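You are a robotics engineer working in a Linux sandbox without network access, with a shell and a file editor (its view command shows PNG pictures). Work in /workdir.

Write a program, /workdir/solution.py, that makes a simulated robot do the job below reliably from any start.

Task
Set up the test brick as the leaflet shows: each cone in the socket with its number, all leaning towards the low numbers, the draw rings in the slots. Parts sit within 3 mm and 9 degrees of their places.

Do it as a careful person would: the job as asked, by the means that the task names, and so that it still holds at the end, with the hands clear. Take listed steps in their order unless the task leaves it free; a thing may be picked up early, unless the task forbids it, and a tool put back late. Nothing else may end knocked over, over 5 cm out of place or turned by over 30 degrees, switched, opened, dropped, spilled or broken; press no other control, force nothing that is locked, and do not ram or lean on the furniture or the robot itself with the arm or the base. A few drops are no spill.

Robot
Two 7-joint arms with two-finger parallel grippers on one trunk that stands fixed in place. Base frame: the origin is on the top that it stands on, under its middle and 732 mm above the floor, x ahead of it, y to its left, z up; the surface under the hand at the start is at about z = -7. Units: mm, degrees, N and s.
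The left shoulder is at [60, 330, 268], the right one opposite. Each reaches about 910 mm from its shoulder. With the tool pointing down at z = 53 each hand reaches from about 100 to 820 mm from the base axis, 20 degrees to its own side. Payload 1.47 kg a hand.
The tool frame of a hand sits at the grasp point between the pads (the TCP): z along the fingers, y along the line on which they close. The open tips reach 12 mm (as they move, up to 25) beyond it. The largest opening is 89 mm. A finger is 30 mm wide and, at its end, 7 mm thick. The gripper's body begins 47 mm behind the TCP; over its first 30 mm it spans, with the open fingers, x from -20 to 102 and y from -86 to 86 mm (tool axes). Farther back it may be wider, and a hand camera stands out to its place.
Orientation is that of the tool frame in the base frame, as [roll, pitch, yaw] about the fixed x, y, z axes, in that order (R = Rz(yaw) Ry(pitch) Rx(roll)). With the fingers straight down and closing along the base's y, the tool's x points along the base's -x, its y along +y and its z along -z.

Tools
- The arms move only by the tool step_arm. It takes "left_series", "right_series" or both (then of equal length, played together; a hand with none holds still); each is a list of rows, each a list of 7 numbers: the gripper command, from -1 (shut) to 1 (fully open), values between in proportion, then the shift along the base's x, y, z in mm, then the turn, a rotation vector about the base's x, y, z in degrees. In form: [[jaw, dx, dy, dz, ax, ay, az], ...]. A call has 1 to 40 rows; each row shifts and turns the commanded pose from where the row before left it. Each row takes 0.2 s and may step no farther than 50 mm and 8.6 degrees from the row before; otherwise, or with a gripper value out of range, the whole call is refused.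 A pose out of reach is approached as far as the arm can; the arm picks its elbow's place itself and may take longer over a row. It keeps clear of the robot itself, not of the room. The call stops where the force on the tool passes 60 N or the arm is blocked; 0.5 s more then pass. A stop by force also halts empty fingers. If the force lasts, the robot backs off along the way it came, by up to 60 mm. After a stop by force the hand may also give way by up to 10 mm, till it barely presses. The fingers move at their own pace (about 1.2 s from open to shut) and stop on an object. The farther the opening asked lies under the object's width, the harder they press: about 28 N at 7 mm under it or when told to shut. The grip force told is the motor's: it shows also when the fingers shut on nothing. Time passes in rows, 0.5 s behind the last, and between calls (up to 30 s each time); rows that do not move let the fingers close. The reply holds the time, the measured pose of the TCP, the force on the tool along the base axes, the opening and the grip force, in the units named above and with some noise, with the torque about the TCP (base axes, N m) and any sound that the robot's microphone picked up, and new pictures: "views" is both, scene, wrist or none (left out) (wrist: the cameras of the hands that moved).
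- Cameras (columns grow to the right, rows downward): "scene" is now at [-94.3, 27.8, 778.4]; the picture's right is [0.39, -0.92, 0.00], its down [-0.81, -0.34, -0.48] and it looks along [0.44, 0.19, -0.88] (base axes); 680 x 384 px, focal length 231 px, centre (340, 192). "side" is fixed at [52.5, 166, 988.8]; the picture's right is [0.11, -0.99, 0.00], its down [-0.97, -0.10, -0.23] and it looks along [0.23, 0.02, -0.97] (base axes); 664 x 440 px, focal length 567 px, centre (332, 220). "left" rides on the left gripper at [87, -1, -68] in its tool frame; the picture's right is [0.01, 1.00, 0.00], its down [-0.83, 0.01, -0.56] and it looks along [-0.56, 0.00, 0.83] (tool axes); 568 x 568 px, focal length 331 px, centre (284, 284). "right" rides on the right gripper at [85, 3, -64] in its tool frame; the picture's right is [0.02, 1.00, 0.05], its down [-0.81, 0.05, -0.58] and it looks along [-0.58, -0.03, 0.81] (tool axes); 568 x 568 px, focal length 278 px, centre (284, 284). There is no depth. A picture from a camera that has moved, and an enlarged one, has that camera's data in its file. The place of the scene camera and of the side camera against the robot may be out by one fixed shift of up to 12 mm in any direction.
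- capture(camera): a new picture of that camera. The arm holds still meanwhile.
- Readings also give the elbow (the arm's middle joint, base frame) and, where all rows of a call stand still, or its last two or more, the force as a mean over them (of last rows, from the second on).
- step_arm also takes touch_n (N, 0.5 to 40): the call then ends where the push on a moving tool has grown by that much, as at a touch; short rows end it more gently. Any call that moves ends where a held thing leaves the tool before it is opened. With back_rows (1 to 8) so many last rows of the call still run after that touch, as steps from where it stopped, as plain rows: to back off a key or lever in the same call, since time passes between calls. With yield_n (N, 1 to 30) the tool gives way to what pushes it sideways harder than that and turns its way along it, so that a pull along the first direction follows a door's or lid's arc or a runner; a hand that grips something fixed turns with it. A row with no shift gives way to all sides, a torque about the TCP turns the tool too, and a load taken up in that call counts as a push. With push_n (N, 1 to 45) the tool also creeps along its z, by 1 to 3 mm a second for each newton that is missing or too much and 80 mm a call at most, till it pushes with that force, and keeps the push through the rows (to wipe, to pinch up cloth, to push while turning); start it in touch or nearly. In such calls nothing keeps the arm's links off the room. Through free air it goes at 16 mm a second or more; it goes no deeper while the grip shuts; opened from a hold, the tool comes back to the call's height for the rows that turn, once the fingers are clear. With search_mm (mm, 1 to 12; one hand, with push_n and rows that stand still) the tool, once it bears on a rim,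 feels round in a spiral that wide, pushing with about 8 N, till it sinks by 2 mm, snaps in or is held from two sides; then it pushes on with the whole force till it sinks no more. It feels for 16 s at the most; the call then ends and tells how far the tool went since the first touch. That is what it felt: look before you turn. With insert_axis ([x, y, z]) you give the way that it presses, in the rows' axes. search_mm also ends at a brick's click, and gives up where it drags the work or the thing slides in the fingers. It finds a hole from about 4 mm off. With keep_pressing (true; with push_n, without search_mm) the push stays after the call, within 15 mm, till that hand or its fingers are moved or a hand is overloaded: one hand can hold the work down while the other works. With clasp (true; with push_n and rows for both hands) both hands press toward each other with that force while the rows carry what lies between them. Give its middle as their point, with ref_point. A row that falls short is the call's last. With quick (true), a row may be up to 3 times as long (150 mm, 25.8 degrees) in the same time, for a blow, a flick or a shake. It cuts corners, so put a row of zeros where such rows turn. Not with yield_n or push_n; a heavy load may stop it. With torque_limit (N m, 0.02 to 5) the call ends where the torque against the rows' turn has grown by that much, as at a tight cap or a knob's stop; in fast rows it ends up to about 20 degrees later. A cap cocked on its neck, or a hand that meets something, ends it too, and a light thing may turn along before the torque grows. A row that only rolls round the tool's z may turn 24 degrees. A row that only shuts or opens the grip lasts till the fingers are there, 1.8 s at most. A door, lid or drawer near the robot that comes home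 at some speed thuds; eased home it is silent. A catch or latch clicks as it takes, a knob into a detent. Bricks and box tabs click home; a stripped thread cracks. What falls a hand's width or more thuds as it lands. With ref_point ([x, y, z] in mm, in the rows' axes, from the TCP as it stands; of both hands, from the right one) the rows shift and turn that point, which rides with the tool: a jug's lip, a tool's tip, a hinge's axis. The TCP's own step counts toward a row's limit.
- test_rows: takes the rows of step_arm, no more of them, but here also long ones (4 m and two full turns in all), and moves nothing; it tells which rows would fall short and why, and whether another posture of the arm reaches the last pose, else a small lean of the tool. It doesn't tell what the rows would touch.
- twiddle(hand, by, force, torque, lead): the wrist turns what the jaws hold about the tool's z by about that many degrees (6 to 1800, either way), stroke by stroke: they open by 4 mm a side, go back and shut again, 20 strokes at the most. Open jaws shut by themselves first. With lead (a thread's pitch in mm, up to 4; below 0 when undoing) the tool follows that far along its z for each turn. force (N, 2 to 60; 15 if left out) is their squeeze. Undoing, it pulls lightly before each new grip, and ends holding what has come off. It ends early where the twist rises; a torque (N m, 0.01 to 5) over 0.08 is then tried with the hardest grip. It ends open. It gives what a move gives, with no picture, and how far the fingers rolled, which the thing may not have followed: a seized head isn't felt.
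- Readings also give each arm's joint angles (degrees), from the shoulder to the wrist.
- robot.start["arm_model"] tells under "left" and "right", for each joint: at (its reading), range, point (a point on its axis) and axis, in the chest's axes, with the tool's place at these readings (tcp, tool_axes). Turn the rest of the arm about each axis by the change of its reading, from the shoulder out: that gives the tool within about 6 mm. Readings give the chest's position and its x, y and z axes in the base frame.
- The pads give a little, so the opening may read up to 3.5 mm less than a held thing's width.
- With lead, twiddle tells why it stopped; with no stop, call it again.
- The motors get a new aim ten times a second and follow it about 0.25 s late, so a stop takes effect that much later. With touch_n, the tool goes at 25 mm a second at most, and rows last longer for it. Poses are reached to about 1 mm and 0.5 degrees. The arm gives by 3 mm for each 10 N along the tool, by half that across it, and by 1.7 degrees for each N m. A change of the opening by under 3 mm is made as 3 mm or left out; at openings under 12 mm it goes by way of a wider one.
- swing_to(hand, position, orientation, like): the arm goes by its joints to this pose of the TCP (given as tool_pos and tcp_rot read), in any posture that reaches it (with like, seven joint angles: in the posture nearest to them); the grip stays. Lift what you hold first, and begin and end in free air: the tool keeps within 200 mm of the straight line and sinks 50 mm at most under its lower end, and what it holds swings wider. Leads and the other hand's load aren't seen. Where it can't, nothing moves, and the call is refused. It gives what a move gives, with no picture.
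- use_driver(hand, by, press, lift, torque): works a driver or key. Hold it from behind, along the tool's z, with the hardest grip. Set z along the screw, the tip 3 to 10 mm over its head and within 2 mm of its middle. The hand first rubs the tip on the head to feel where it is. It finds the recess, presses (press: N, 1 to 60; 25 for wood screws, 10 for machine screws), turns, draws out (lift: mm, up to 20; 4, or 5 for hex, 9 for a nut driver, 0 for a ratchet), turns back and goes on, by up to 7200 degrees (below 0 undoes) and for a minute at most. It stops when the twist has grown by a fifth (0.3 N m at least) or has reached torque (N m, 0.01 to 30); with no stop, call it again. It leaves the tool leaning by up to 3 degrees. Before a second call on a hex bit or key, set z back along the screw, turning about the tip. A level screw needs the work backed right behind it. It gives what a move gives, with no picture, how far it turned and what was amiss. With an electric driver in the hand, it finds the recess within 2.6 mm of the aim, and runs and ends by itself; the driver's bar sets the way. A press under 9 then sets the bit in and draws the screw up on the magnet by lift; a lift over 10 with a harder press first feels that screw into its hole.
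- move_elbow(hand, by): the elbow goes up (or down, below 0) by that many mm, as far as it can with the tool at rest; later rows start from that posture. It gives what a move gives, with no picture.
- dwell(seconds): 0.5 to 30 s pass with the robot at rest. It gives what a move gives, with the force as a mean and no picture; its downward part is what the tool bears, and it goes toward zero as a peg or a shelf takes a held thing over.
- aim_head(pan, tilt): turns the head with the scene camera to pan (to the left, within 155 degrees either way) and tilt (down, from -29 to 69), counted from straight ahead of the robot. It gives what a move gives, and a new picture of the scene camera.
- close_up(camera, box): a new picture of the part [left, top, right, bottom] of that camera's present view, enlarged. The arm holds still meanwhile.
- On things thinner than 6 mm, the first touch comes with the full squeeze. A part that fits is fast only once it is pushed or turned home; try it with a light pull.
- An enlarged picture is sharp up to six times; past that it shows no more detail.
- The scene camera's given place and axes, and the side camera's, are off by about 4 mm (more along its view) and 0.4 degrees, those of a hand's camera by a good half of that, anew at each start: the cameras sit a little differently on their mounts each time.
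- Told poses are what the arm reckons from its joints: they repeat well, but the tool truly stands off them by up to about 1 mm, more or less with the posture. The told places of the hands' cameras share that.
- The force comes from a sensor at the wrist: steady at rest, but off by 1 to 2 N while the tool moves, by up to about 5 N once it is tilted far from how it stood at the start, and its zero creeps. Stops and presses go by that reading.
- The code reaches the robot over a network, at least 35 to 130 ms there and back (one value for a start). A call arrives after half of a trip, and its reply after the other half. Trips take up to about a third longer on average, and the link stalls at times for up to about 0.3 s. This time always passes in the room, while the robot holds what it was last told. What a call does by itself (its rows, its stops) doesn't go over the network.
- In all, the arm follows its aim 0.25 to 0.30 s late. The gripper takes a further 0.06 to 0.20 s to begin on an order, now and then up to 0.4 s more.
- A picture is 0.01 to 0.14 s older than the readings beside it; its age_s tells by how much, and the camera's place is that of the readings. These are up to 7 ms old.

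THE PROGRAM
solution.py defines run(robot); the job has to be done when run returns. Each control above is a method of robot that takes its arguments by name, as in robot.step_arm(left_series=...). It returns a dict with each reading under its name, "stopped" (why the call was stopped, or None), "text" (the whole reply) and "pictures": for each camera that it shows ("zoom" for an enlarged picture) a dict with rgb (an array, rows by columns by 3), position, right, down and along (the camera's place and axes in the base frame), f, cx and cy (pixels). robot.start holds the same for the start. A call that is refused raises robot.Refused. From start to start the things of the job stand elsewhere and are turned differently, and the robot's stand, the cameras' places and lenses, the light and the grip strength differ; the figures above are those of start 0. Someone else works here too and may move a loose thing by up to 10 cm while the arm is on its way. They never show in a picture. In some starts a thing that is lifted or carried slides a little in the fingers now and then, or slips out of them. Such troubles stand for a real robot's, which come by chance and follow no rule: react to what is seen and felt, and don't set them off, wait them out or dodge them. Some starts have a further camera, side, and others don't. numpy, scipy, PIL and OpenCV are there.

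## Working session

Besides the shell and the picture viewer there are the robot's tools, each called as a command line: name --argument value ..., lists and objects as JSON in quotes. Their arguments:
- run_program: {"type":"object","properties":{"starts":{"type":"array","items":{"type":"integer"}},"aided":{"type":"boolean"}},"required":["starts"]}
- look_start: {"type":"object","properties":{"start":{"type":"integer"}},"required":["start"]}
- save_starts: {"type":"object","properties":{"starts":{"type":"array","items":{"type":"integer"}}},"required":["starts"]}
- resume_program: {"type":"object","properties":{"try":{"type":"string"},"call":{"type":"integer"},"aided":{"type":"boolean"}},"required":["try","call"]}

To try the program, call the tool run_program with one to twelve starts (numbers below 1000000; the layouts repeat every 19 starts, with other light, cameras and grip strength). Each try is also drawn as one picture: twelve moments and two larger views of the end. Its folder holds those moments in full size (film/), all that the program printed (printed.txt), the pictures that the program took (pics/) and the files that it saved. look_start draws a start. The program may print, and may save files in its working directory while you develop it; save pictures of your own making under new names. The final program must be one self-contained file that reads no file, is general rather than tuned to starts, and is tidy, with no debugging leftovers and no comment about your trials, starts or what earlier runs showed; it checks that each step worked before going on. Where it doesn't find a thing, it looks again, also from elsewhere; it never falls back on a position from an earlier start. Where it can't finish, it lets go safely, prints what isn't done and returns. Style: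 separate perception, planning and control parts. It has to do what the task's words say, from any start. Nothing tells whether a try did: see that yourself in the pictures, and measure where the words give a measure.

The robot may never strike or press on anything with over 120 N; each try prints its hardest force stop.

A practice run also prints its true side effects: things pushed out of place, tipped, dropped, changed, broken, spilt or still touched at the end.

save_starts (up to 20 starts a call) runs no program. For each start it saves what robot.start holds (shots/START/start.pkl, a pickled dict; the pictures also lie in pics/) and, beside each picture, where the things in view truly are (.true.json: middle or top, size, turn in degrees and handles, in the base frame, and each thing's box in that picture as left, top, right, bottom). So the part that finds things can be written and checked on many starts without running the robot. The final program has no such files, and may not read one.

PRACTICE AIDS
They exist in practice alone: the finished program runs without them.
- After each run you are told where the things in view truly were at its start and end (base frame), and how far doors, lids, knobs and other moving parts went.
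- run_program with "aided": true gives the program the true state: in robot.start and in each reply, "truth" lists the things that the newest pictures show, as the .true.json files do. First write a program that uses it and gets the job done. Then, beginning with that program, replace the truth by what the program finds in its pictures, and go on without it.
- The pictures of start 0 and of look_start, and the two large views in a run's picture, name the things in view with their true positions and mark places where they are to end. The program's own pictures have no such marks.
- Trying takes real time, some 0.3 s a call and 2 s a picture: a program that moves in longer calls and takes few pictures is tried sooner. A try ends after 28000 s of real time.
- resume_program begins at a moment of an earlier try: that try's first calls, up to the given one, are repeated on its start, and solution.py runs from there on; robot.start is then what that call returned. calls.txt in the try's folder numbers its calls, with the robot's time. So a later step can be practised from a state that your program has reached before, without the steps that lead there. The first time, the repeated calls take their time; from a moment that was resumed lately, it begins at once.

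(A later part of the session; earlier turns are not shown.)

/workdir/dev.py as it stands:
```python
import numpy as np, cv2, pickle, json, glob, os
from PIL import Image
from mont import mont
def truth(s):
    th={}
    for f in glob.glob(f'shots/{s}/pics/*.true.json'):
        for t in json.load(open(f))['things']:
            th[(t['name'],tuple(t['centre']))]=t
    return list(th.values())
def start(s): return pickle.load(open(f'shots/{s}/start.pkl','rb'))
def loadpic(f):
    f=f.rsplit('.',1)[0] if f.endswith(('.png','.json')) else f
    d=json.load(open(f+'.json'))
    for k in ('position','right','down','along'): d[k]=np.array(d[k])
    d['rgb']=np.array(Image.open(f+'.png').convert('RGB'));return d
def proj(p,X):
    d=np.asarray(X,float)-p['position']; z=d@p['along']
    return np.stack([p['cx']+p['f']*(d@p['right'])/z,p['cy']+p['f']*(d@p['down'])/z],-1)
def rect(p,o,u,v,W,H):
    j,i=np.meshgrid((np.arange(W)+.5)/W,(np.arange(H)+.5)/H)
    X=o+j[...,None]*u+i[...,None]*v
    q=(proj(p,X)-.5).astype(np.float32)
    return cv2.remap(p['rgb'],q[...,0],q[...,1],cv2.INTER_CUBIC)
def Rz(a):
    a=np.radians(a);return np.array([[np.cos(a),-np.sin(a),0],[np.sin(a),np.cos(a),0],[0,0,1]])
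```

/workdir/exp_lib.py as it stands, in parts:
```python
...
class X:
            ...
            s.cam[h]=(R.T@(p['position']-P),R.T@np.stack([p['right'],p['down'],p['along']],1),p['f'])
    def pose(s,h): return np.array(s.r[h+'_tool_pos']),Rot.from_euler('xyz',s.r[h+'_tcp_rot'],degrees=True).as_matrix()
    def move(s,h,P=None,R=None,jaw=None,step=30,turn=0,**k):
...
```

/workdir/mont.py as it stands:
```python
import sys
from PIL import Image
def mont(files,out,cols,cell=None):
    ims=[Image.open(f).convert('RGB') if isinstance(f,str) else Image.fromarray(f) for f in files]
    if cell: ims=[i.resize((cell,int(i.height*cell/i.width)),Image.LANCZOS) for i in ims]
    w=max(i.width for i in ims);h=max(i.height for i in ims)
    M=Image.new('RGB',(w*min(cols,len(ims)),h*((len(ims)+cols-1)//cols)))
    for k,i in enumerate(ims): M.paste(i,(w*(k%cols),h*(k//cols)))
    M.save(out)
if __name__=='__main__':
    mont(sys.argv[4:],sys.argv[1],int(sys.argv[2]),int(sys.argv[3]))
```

View /workdir/v/m.png

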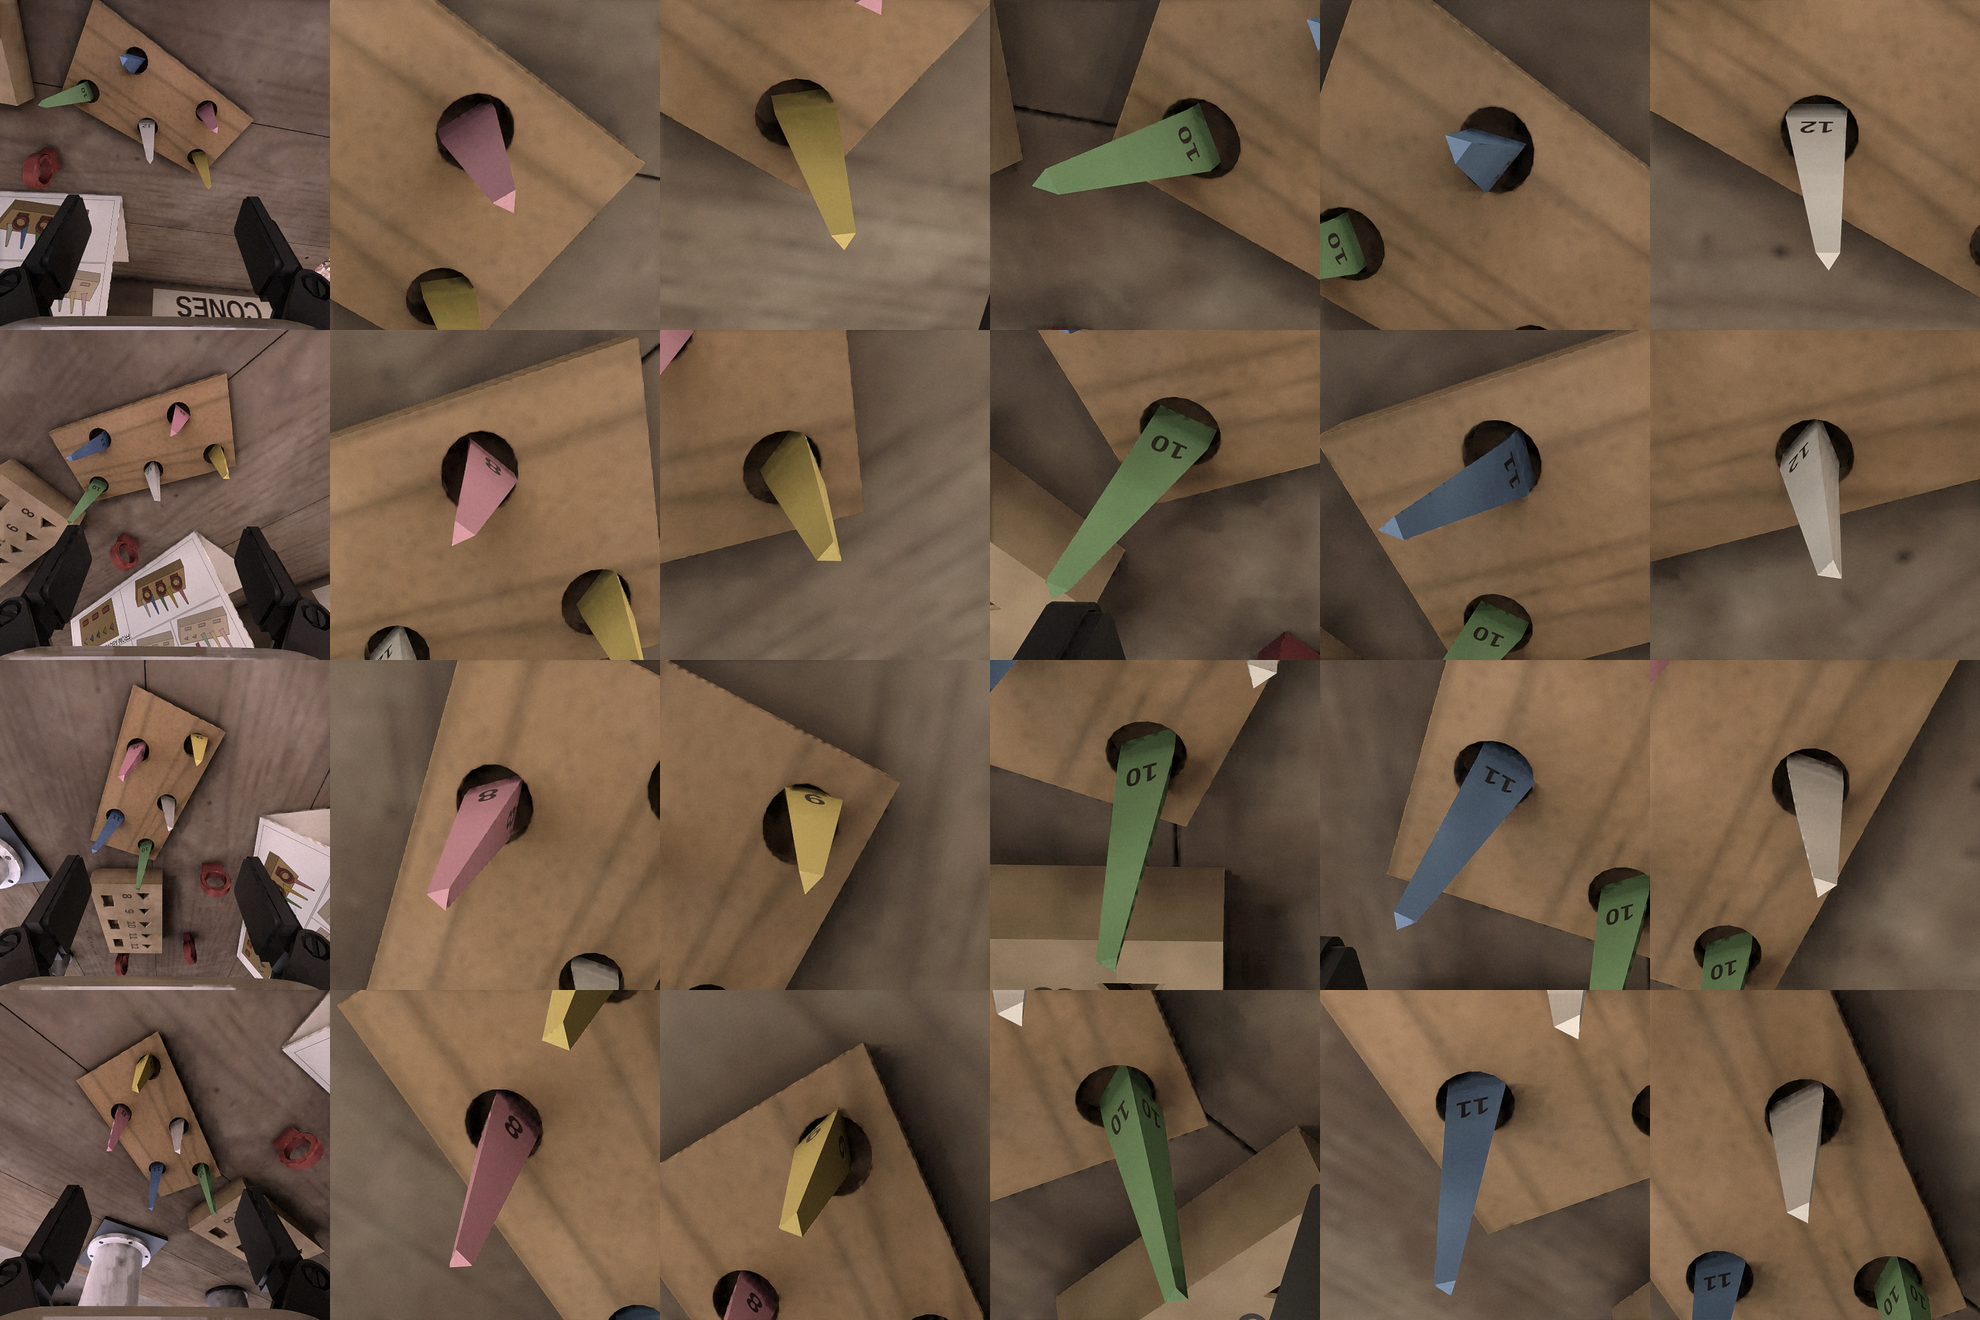

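View /workdir/v/m2.png

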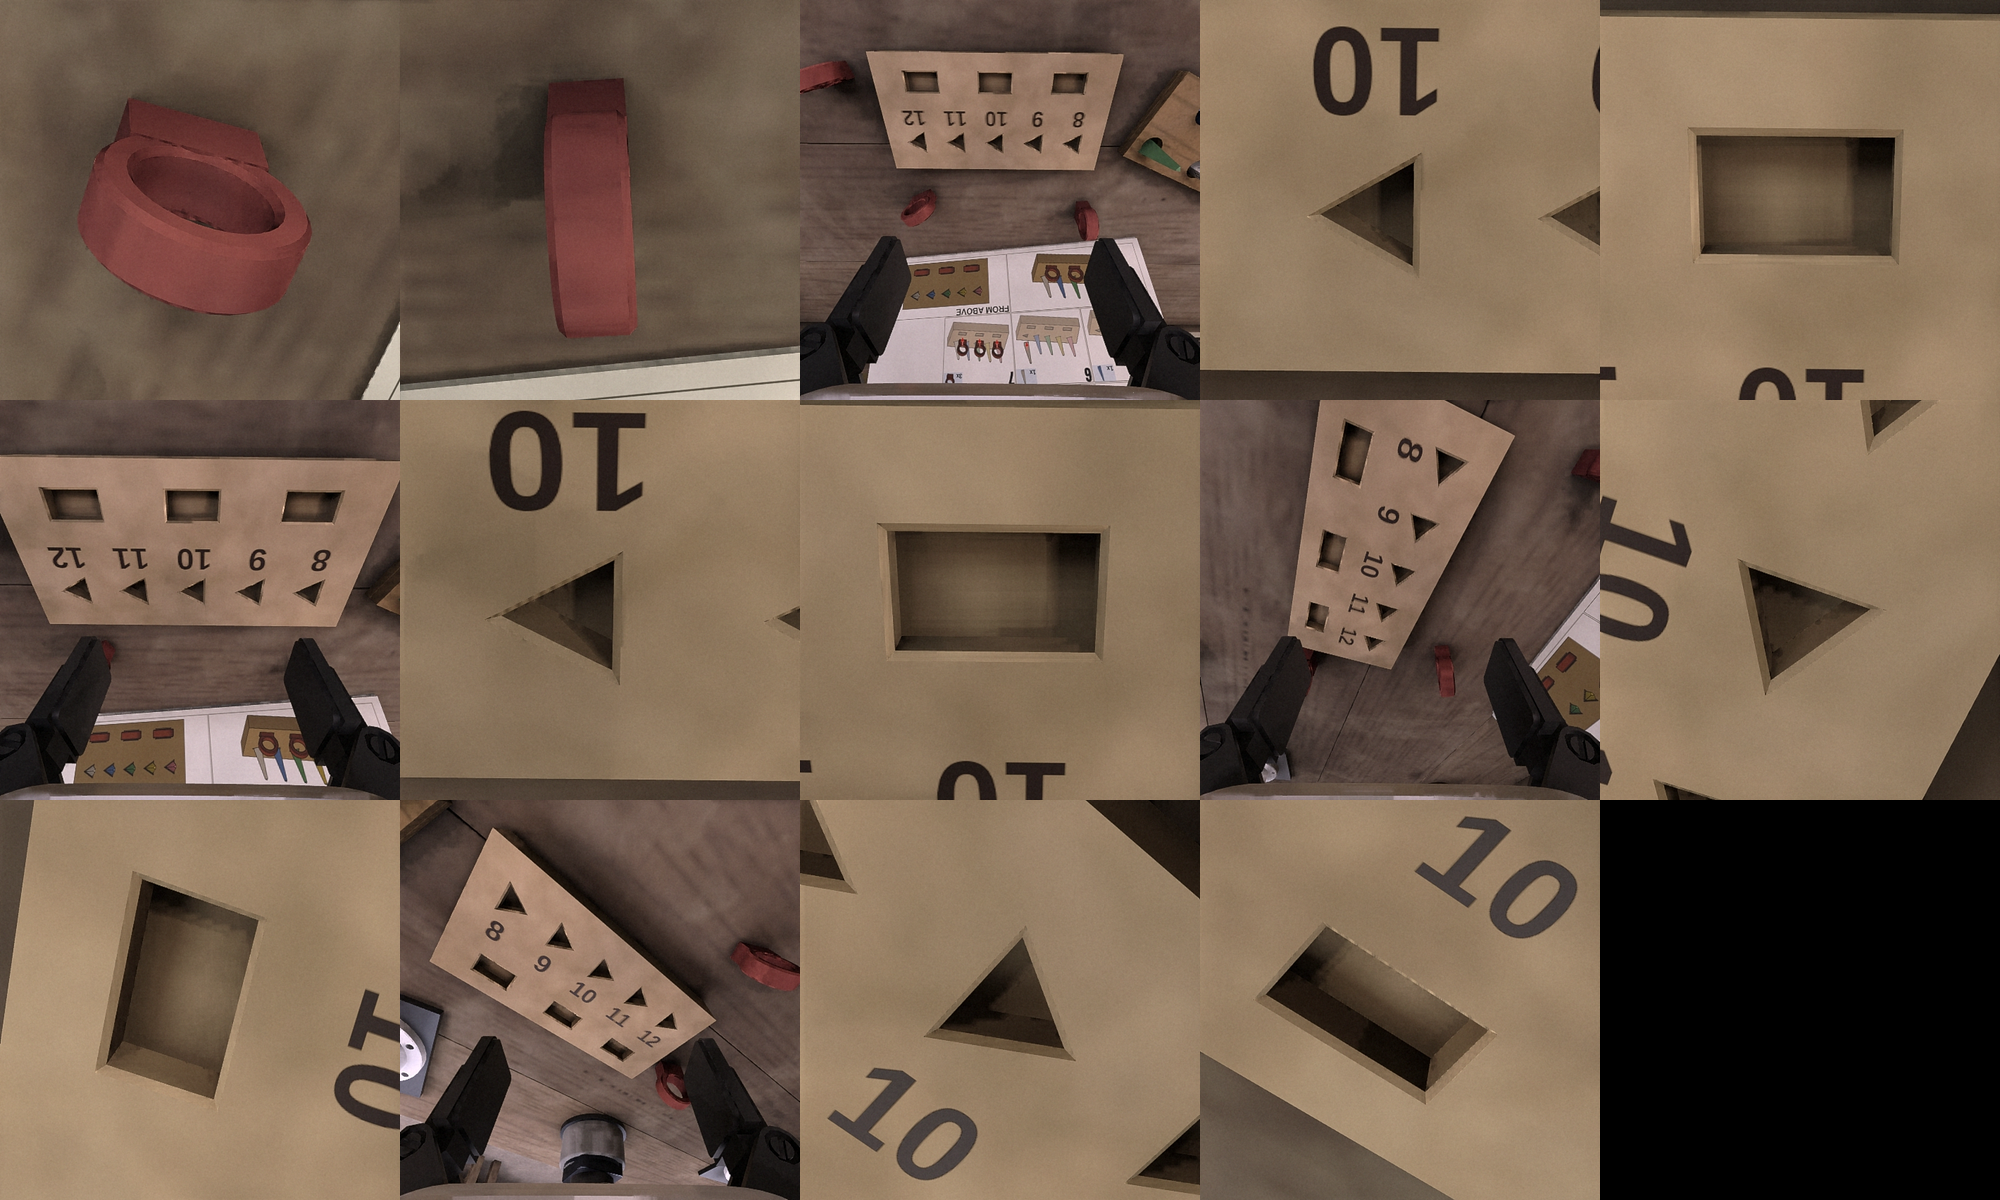

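View /workdir/v/m3.png

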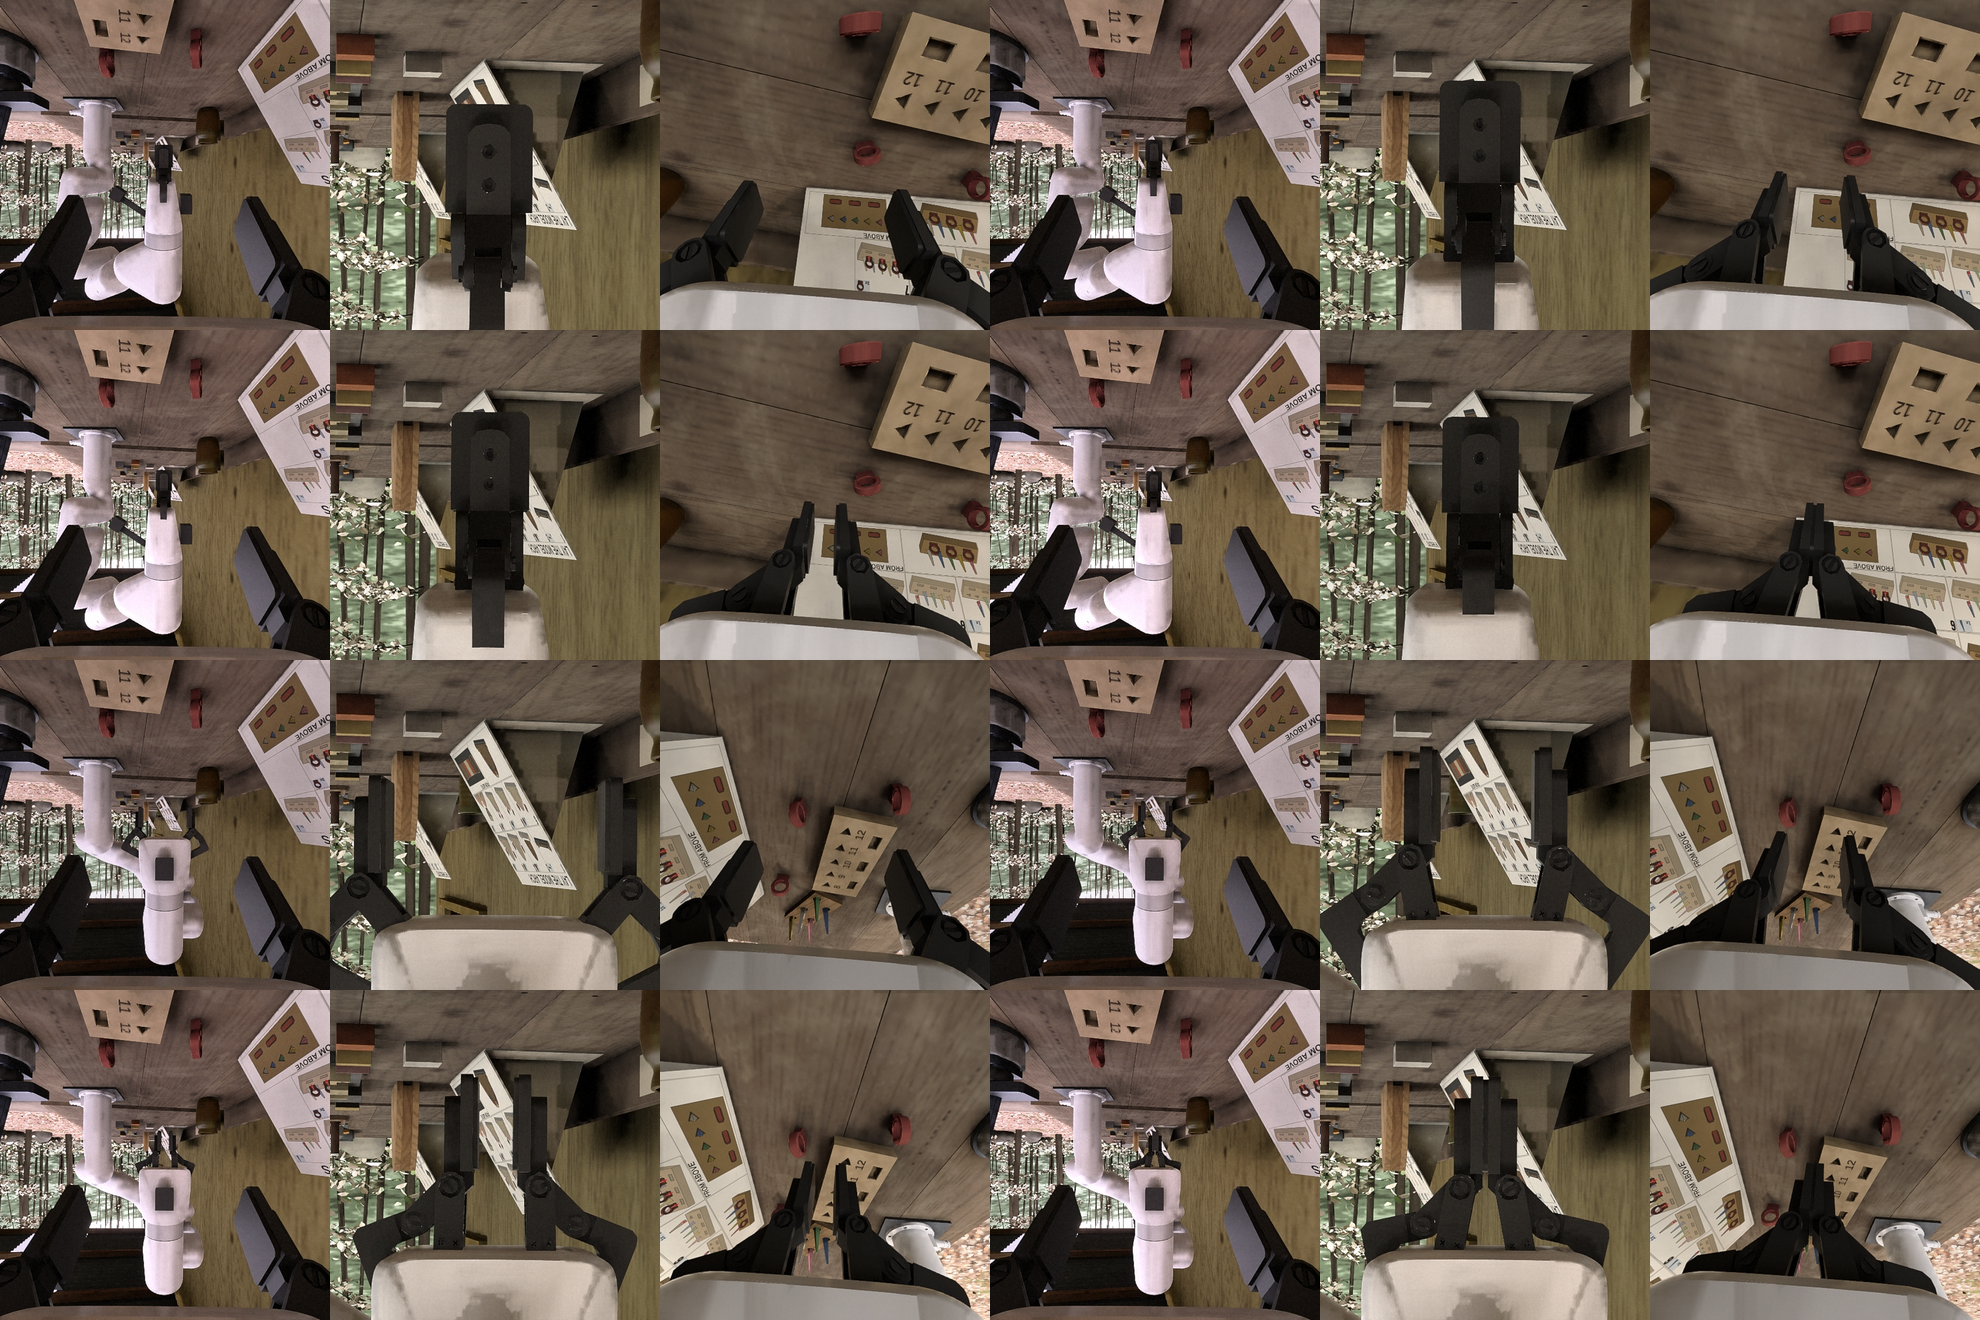

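```bash
cd /workdir; cat >> dev.py <<'EOF'
from scipy.spatial.transform import Rotation as Rot
def grid(im,x0,y0,ppm,step,sy=-1):
    im=im.copy();H,W=im.shape[:2]
    for x in np.arange(np.ceil(x0/step)*step,x0+W/ppm,step):
        u=int((x-x0)*ppm);im[::4,u]=(0,255,255);cv2.putText(im,str(int(x)),(u+1,10),0,.33,(255,255,0),1)
    for k in range(-1000,1000):
        y=k*step;v=int((y-y0)*ppm*sy)
        if 0<=v<H: im[v,::4]=(0,255,255);cv2.putText(im,str(int(y)),(0,v-1),0,.33,(255,255,0),1)
    return im
def tool(rd,h): return np.array(rd[h+'_tool_pos']),Rot.from_euler('xyz',rd[h+'_tcp_rot'],degrees=True).as_matrix()
EOF
python3 -c "
from dev import *
L=pickle.load(open('runs/003_start0/log.pkl','rb'))
ims=[]
g=lambda a:(255*(a/255.)**.55).astype(np.uint8)
for i in (51,54,57):
    p=L[i];P,R=tool(p['read'],'right')
    ims.append(grid(g(rect(p,P+R@[0,-80,-70],R@[0,160,0],R@[0,0,110],640,440)),-80,-70,4,10,1))
p=L[47];P,R=tool(p['read'],'right');ims.append(grid(g(rect(p,P+R@[-160,0,-320],R@[320,0,0],R@[0,0,360],640,720)),-160,-320,2,20,1))
p=L[50];P,R=tool(p['read'],'right');ims.append(grid(g(rect(p,P+R@[0,-160,-320],R@[0,320,0],R@[0,0,360],640,720)),-160,-320,2,20,1))
p=L[45];P,R=tool(p['read'],'right');ims.append(grid(g(rect(p,P+R@[-80,10,-70],R@[160,0,0],R@[0,0,110],640,440)),-80,-70,4,10,1))
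mont(ims,'v/m.png',3)
"
```

```text
(no output)
```

View /workdir/v/m.png

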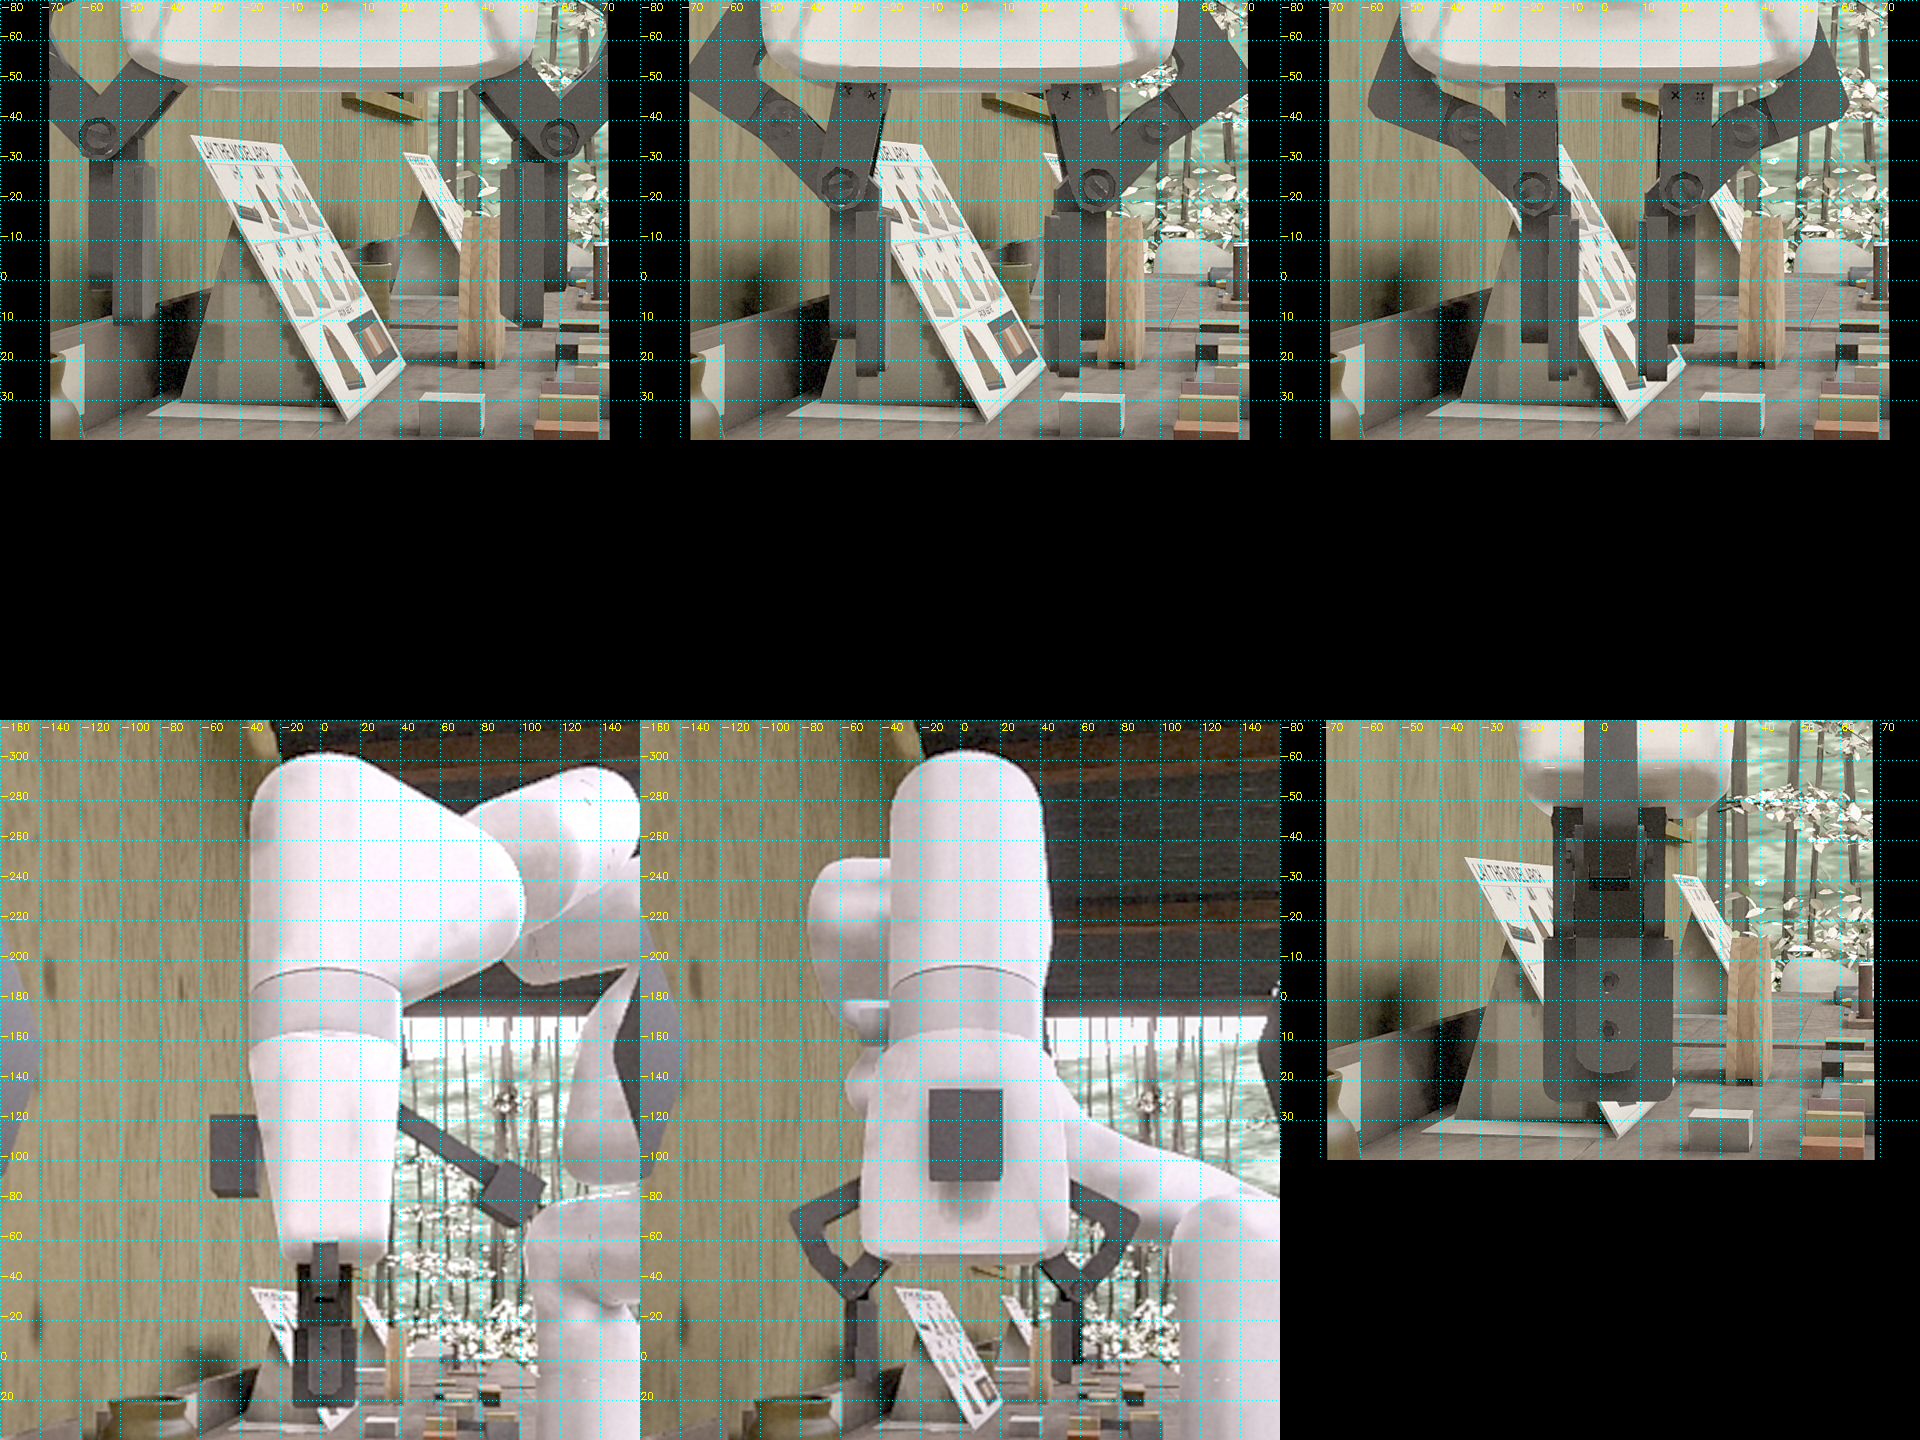

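```bash
cd /workdir; python3 -c "
from dev import *
L=pickle.load(open('runs/003_start0/log.pkl','rb'))
ims=[]
g=lambda a:(255*(a/255.)**.7).astype(np.uint8)
R=Rz(-100);c=np.array([256,150,25.])
ims.append(grid(g(rect(L[26],c+R@[-125,65,0],R@[250,0,0],R@[0,-130,0],1000,520)),-125,65,4,10))
R=Rz(-123);c=np.array([338,395,11.])
ims.append(grid(g(rect(L[0],c+R@[-110,65,0],R@[220,0,0],R@[0,-130,0],880,520)),-110,65,4,10))
R=Rz(-100);c=np.array([256,150,25.])
a=grid(g(rect(L[30],c+R@[-20,50,0],R@[40,0,0],R@[0,-40,0],480,480)),-20,50,12,5)
b=grid(g(rect(L[31],c+R@[-20,-13,0],R@[40,0,0],R@[0,-40,0],480,480)),-20,-13,12,5)
ims.append(np.hstack([a,b]))
R=Rz(-5);c=np.array([411,247,-7.])
a=grid(g(rect(L[24],c+R@[-30,8,65],R@[60,0,0],R@[0,0,-70],420,490)),-30,65,7,5)
R=Rz(41);c=np.array([322,315,1.])
b=grid(g(rect(L[21],c+R@[-30,0,80],R@[60,0,0],R@[0,0,-490/6],360,490)),-30,80,6,5)
ims.append(np.hstack([a,b]))
mont(ims,'v/m.png',2)
"
```

```text
(no output)
```

View /workdir/v/m.png

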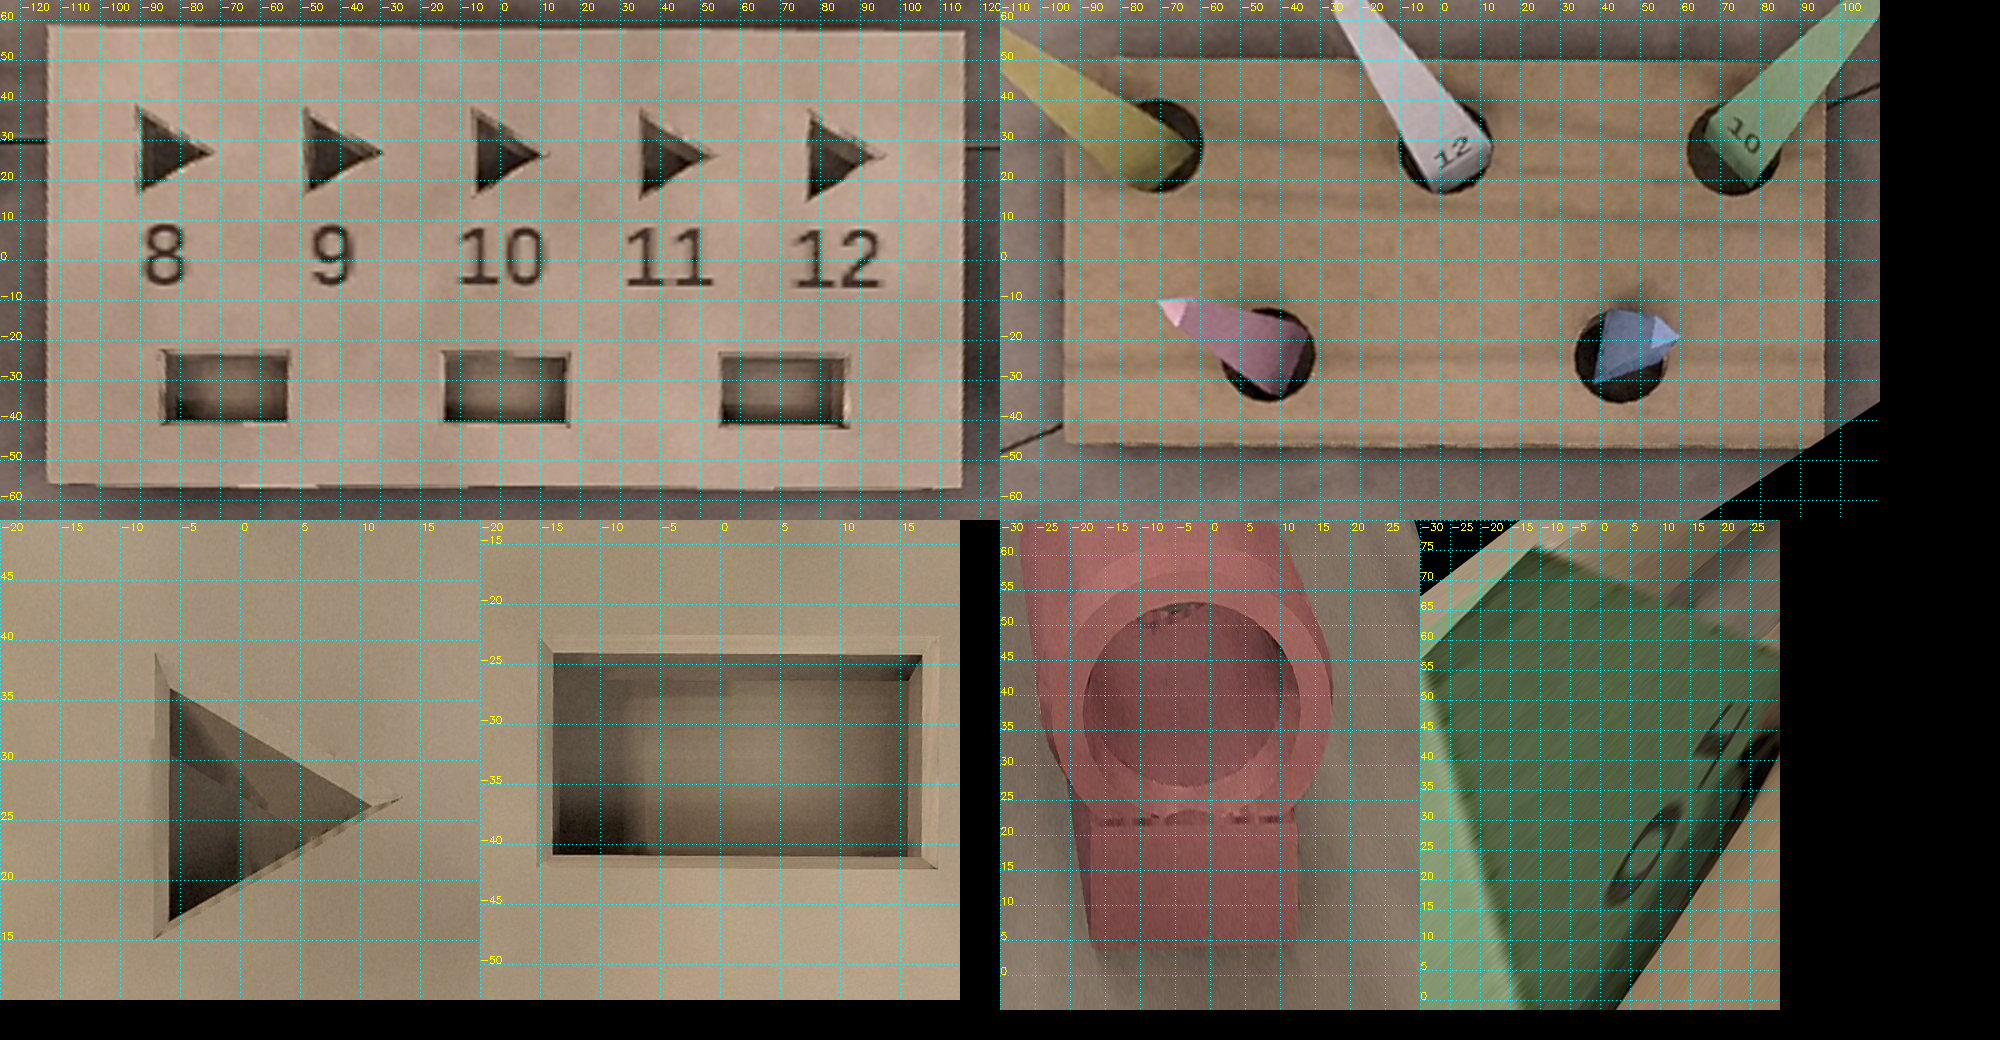

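```bash
cd /workdir; cat > t1.py <<'EOF'
from dev import *
ims=[]
for s in range(19):
    T=truth(s);d=start(s)
    L=[t for t in T if t['name']=='leaflet'][0]
    z=L['foot_top_z'][0]
    a=rect(d['pictures']['scene'],np.array([700,400,z]),np.array([0,-800,0]),np.array([-700,0,0]),400,350)
    g=np.log(cv2.cvtColor(a,cv2.COLOR_RGB2GRAY).astype(np.float32)+10)
    ok=cv2.erode((abs(g-np.median(g[100:300,120:280]))<.35).astype(np.uint8),np.ones((9,9)))
    h=(cv2.GaussianBlur(g,(0,0),.8)-cv2.GaussianBlur(g,(0,0),2.5))*ok
    i,j=np.mgrid[:350,:400];X=700-2*i;Y=400-2*j
    sc=[]
    A=L['yaw']+np.arange(-45,45,.5)
    for an in A:
        k=((-X*np.sin(np.radians(an))+Y*np.cos(np.radians(an)))/3+500).astype(int)
        sc.append((np.bincount(k.ravel(),h.ravel())**2).sum())
    an=A[np.argmax(sc)]
    R=Rz(an);c=np.array(L['centre']);c[2]=z
    a=rect(d['pictures']['scene'],c+R@[-800,500,0],R@[1600,0,0],R@[0,-1200,0],400,300)
    a=(255*(a/255.)**.6).astype(np.uint8)
    a=grid(a,-800,500,.25,200);ims.append(a)
    f=lambda p:np.round(R.T@(np.array(p)-c))[:2].astype(int).tolist()
    print(s,'bench',an,'leaf rel',L['yaw']-an,'peak',round(max(sc)/np.median(sc),1),'L',f([60,330,0]),'R',f([60,-330,0]),[(t['name'][:6],f(t['centre']))+((int((t['yaw']-an+180)%360-180),) if 'ring' not in t['name'] else ()) for t in sorted(T,key=lambda t:t['name']) if t['name'] not in('firing cone','leaflet')])
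mont(ims,'v/m.png',5)
EOF
python3 t1.py
```

```text
0 bench -100.0 leaf rel 8.0 peak 6.2 L [-114, -532] R [536, -417] [('cone h', [-227, -269], -23), ('draw r', [-94, -172]), ('draw r', [192, -344]), ('draw r', [128, -192]), ('test b', [29, -308], 0)]
1 bench -30.0 leaf rel -11.0 peak 5.9 L [-675, 19] R [-345, -553] [('cone h', [-334, -269], -44), ('draw r', [-156, -365]), ('draw r', [196, -406]), ('draw r', [-4, -375]), ('test b', [-77, -197], -17)]
2 bench -140.0 leaf rel -2.0 peak 5.5 L [153, -588] R [577, -82] [('cone h', [-245, -228], -12), ('draw r', [251, -435]), ('draw r', [238, -265]), ('draw r', [5, -144]), ('test b', [63, -249], 50)]
3 bench -136.0 leaf rel 5.0 peak 5.9 L [249, -602] R [707, -127] [('cone h', [-162, -187], 9), ('draw r', [273, -144]), ('draw r', [359, -352]), ('draw r', [187, -483]), ('test b', [145, -268], 12)]
4 bench -35.5 leaf rel -4.5 peak 5.9 L [-611, -15] R [-227, -553] [('cone h', [-301, -282], 36), ('draw r', [309, -379]), ('draw r', [-103, -414]), ('draw r', [157, -264]), ('test b', [-27, -284], -4)]
5 bench -86.5 leaf rel 4.5 peak 11.0 L [-105, -530] R [554, -570] [('brush ', [519, 21], -89), ('cone h', [-310, -344], 0), ('draw r', [83, -235]), ('draw r', [340, -415]), ('draw r', [119, -462]), ('test b', [7, -332], -19)]
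6 bench -33.5 leaf rel -0.5 peak 5.3 L [-567, -121] R [-203, -672] [('cone h', [-294, -240], 10), ('draw r', [108, -143]), ('draw r', [68, -209]), ('draw r', [-49, -434]), ('test b', [7, -333], -14)]
7 bench -87.0 leaf rel 6.0 peak 6.4 L [22, -488] R [682, -522] [('brush ', [564, 80], -71), ('cone h', [-133, -236], -2), ('draw r', [124, -409]), ('draw r', [371, -6]), ('draw r', [376, -89]), ('test b', [134, -239], -12)]
8 bench -82.0 leaf rel 8.0 peak 6.8 L [-499, -498] R [154, -590] [('cone h', [-256, -389], 2), ('draw r', [139, -190]), ('draw r', [236, -264]), ('draw r', [285, -227]), ('test b', [23, -347], 47)]
9 bench -130.0 leaf rel 2.0 peak 4.0 L [4, -567] R [509, -143] [('cone h', [-218, -290], -15), ('draw r', [183, -447]), ('draw r', [43, -178]), ('draw r', [57, -408]), ('test b', [69, -300], 28)]
10 bench -84.0 leaf rel -11.0 peak 6.6 L [-500, -472] R [156, -541] [('brush ', [643, -11], -94), ('cone h', [-198, -360], -7), ('draw r', [66, -416]), ('draw r', [257, -232]), ('draw r', [241, -96]), ('test b', [126, -323], -16)]
11 bench -90.0 leaf rel 2.0 peak 6.3 L [-89, -588] R [571, -588] [('brush ', [574, -53], -42), ('cone h', [-190, -301], 21), ('draw r', [134, -454]), ('draw r', [160, -181]), ('draw r', [84, -212]), ('test b', [69, -330], -4)]
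12 bench -38.5 leaf rel -2.5 peak 5.0 L [-585, -115] R [-174, -631] [('cone h', [-289, -235], -10), ('draw r', [143, -437]), ('draw r', [49, -184]), ('draw r', [250, -295]), ('test b', [-13, -368], -42)]
13 bench -10.0 leaf rel -5.0 peak 4.7 L [-637, 16] R [-523, -634] [('cone h', [-326, -236], 16), ('draw r', [288, -321]), ('draw r', [-118, -161]), ('draw r', [188, -333]), ('test b', [-15, -340], 47)]
14 bench -132.5 leaf rel 5.5 peak 4.1 L [-24, -562] R [463, -116] [('cone h', [-331, -370], 3), ('draw r', [120, -441]), ('draw r', [275, -251]), ('draw r', [-34, -416]), ('test b', [-11, -259], -29)]
15 bench -28.0 leaf rel 5.0 peak 5.0 L [-659, 10] R [-349, -573] [('cone h', [-378, -273], 7), ('draw r', [-142, -436]), ('draw r', [-105, -166]), ('draw r', [175, -220]), ('test b', [-104, -279], -8)]
16 bench -140.0 leaf rel 7.0 peak 5.8 L [59, -617] R [483, -112] [('cone h', [-243, -203], -1), ('draw r', [170, -412]), ('draw r', [133, -184]), ('draw r', [202, -300]), ('test b', [20, -330], 7)]
17 bench -11.5 leaf rel -18.5 peak 5.7 L [-541, 76] R [-409, -571] [('draw r', [104, -441]), ('draw r', [36, -373]), ('draw r', [97, -299]), ('test b', [-104, -219], -3)]
18 bench -122.5 leaf rel -11.5 peak 5.6 L [-30, -589] R [527, -235] [('cone h', [-272, -372], -11), ('draw r', [382, -296]), ('draw r', [196, -304]), ('draw r', [54, -454]), ('test b', [-29, -265], -14)]
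```

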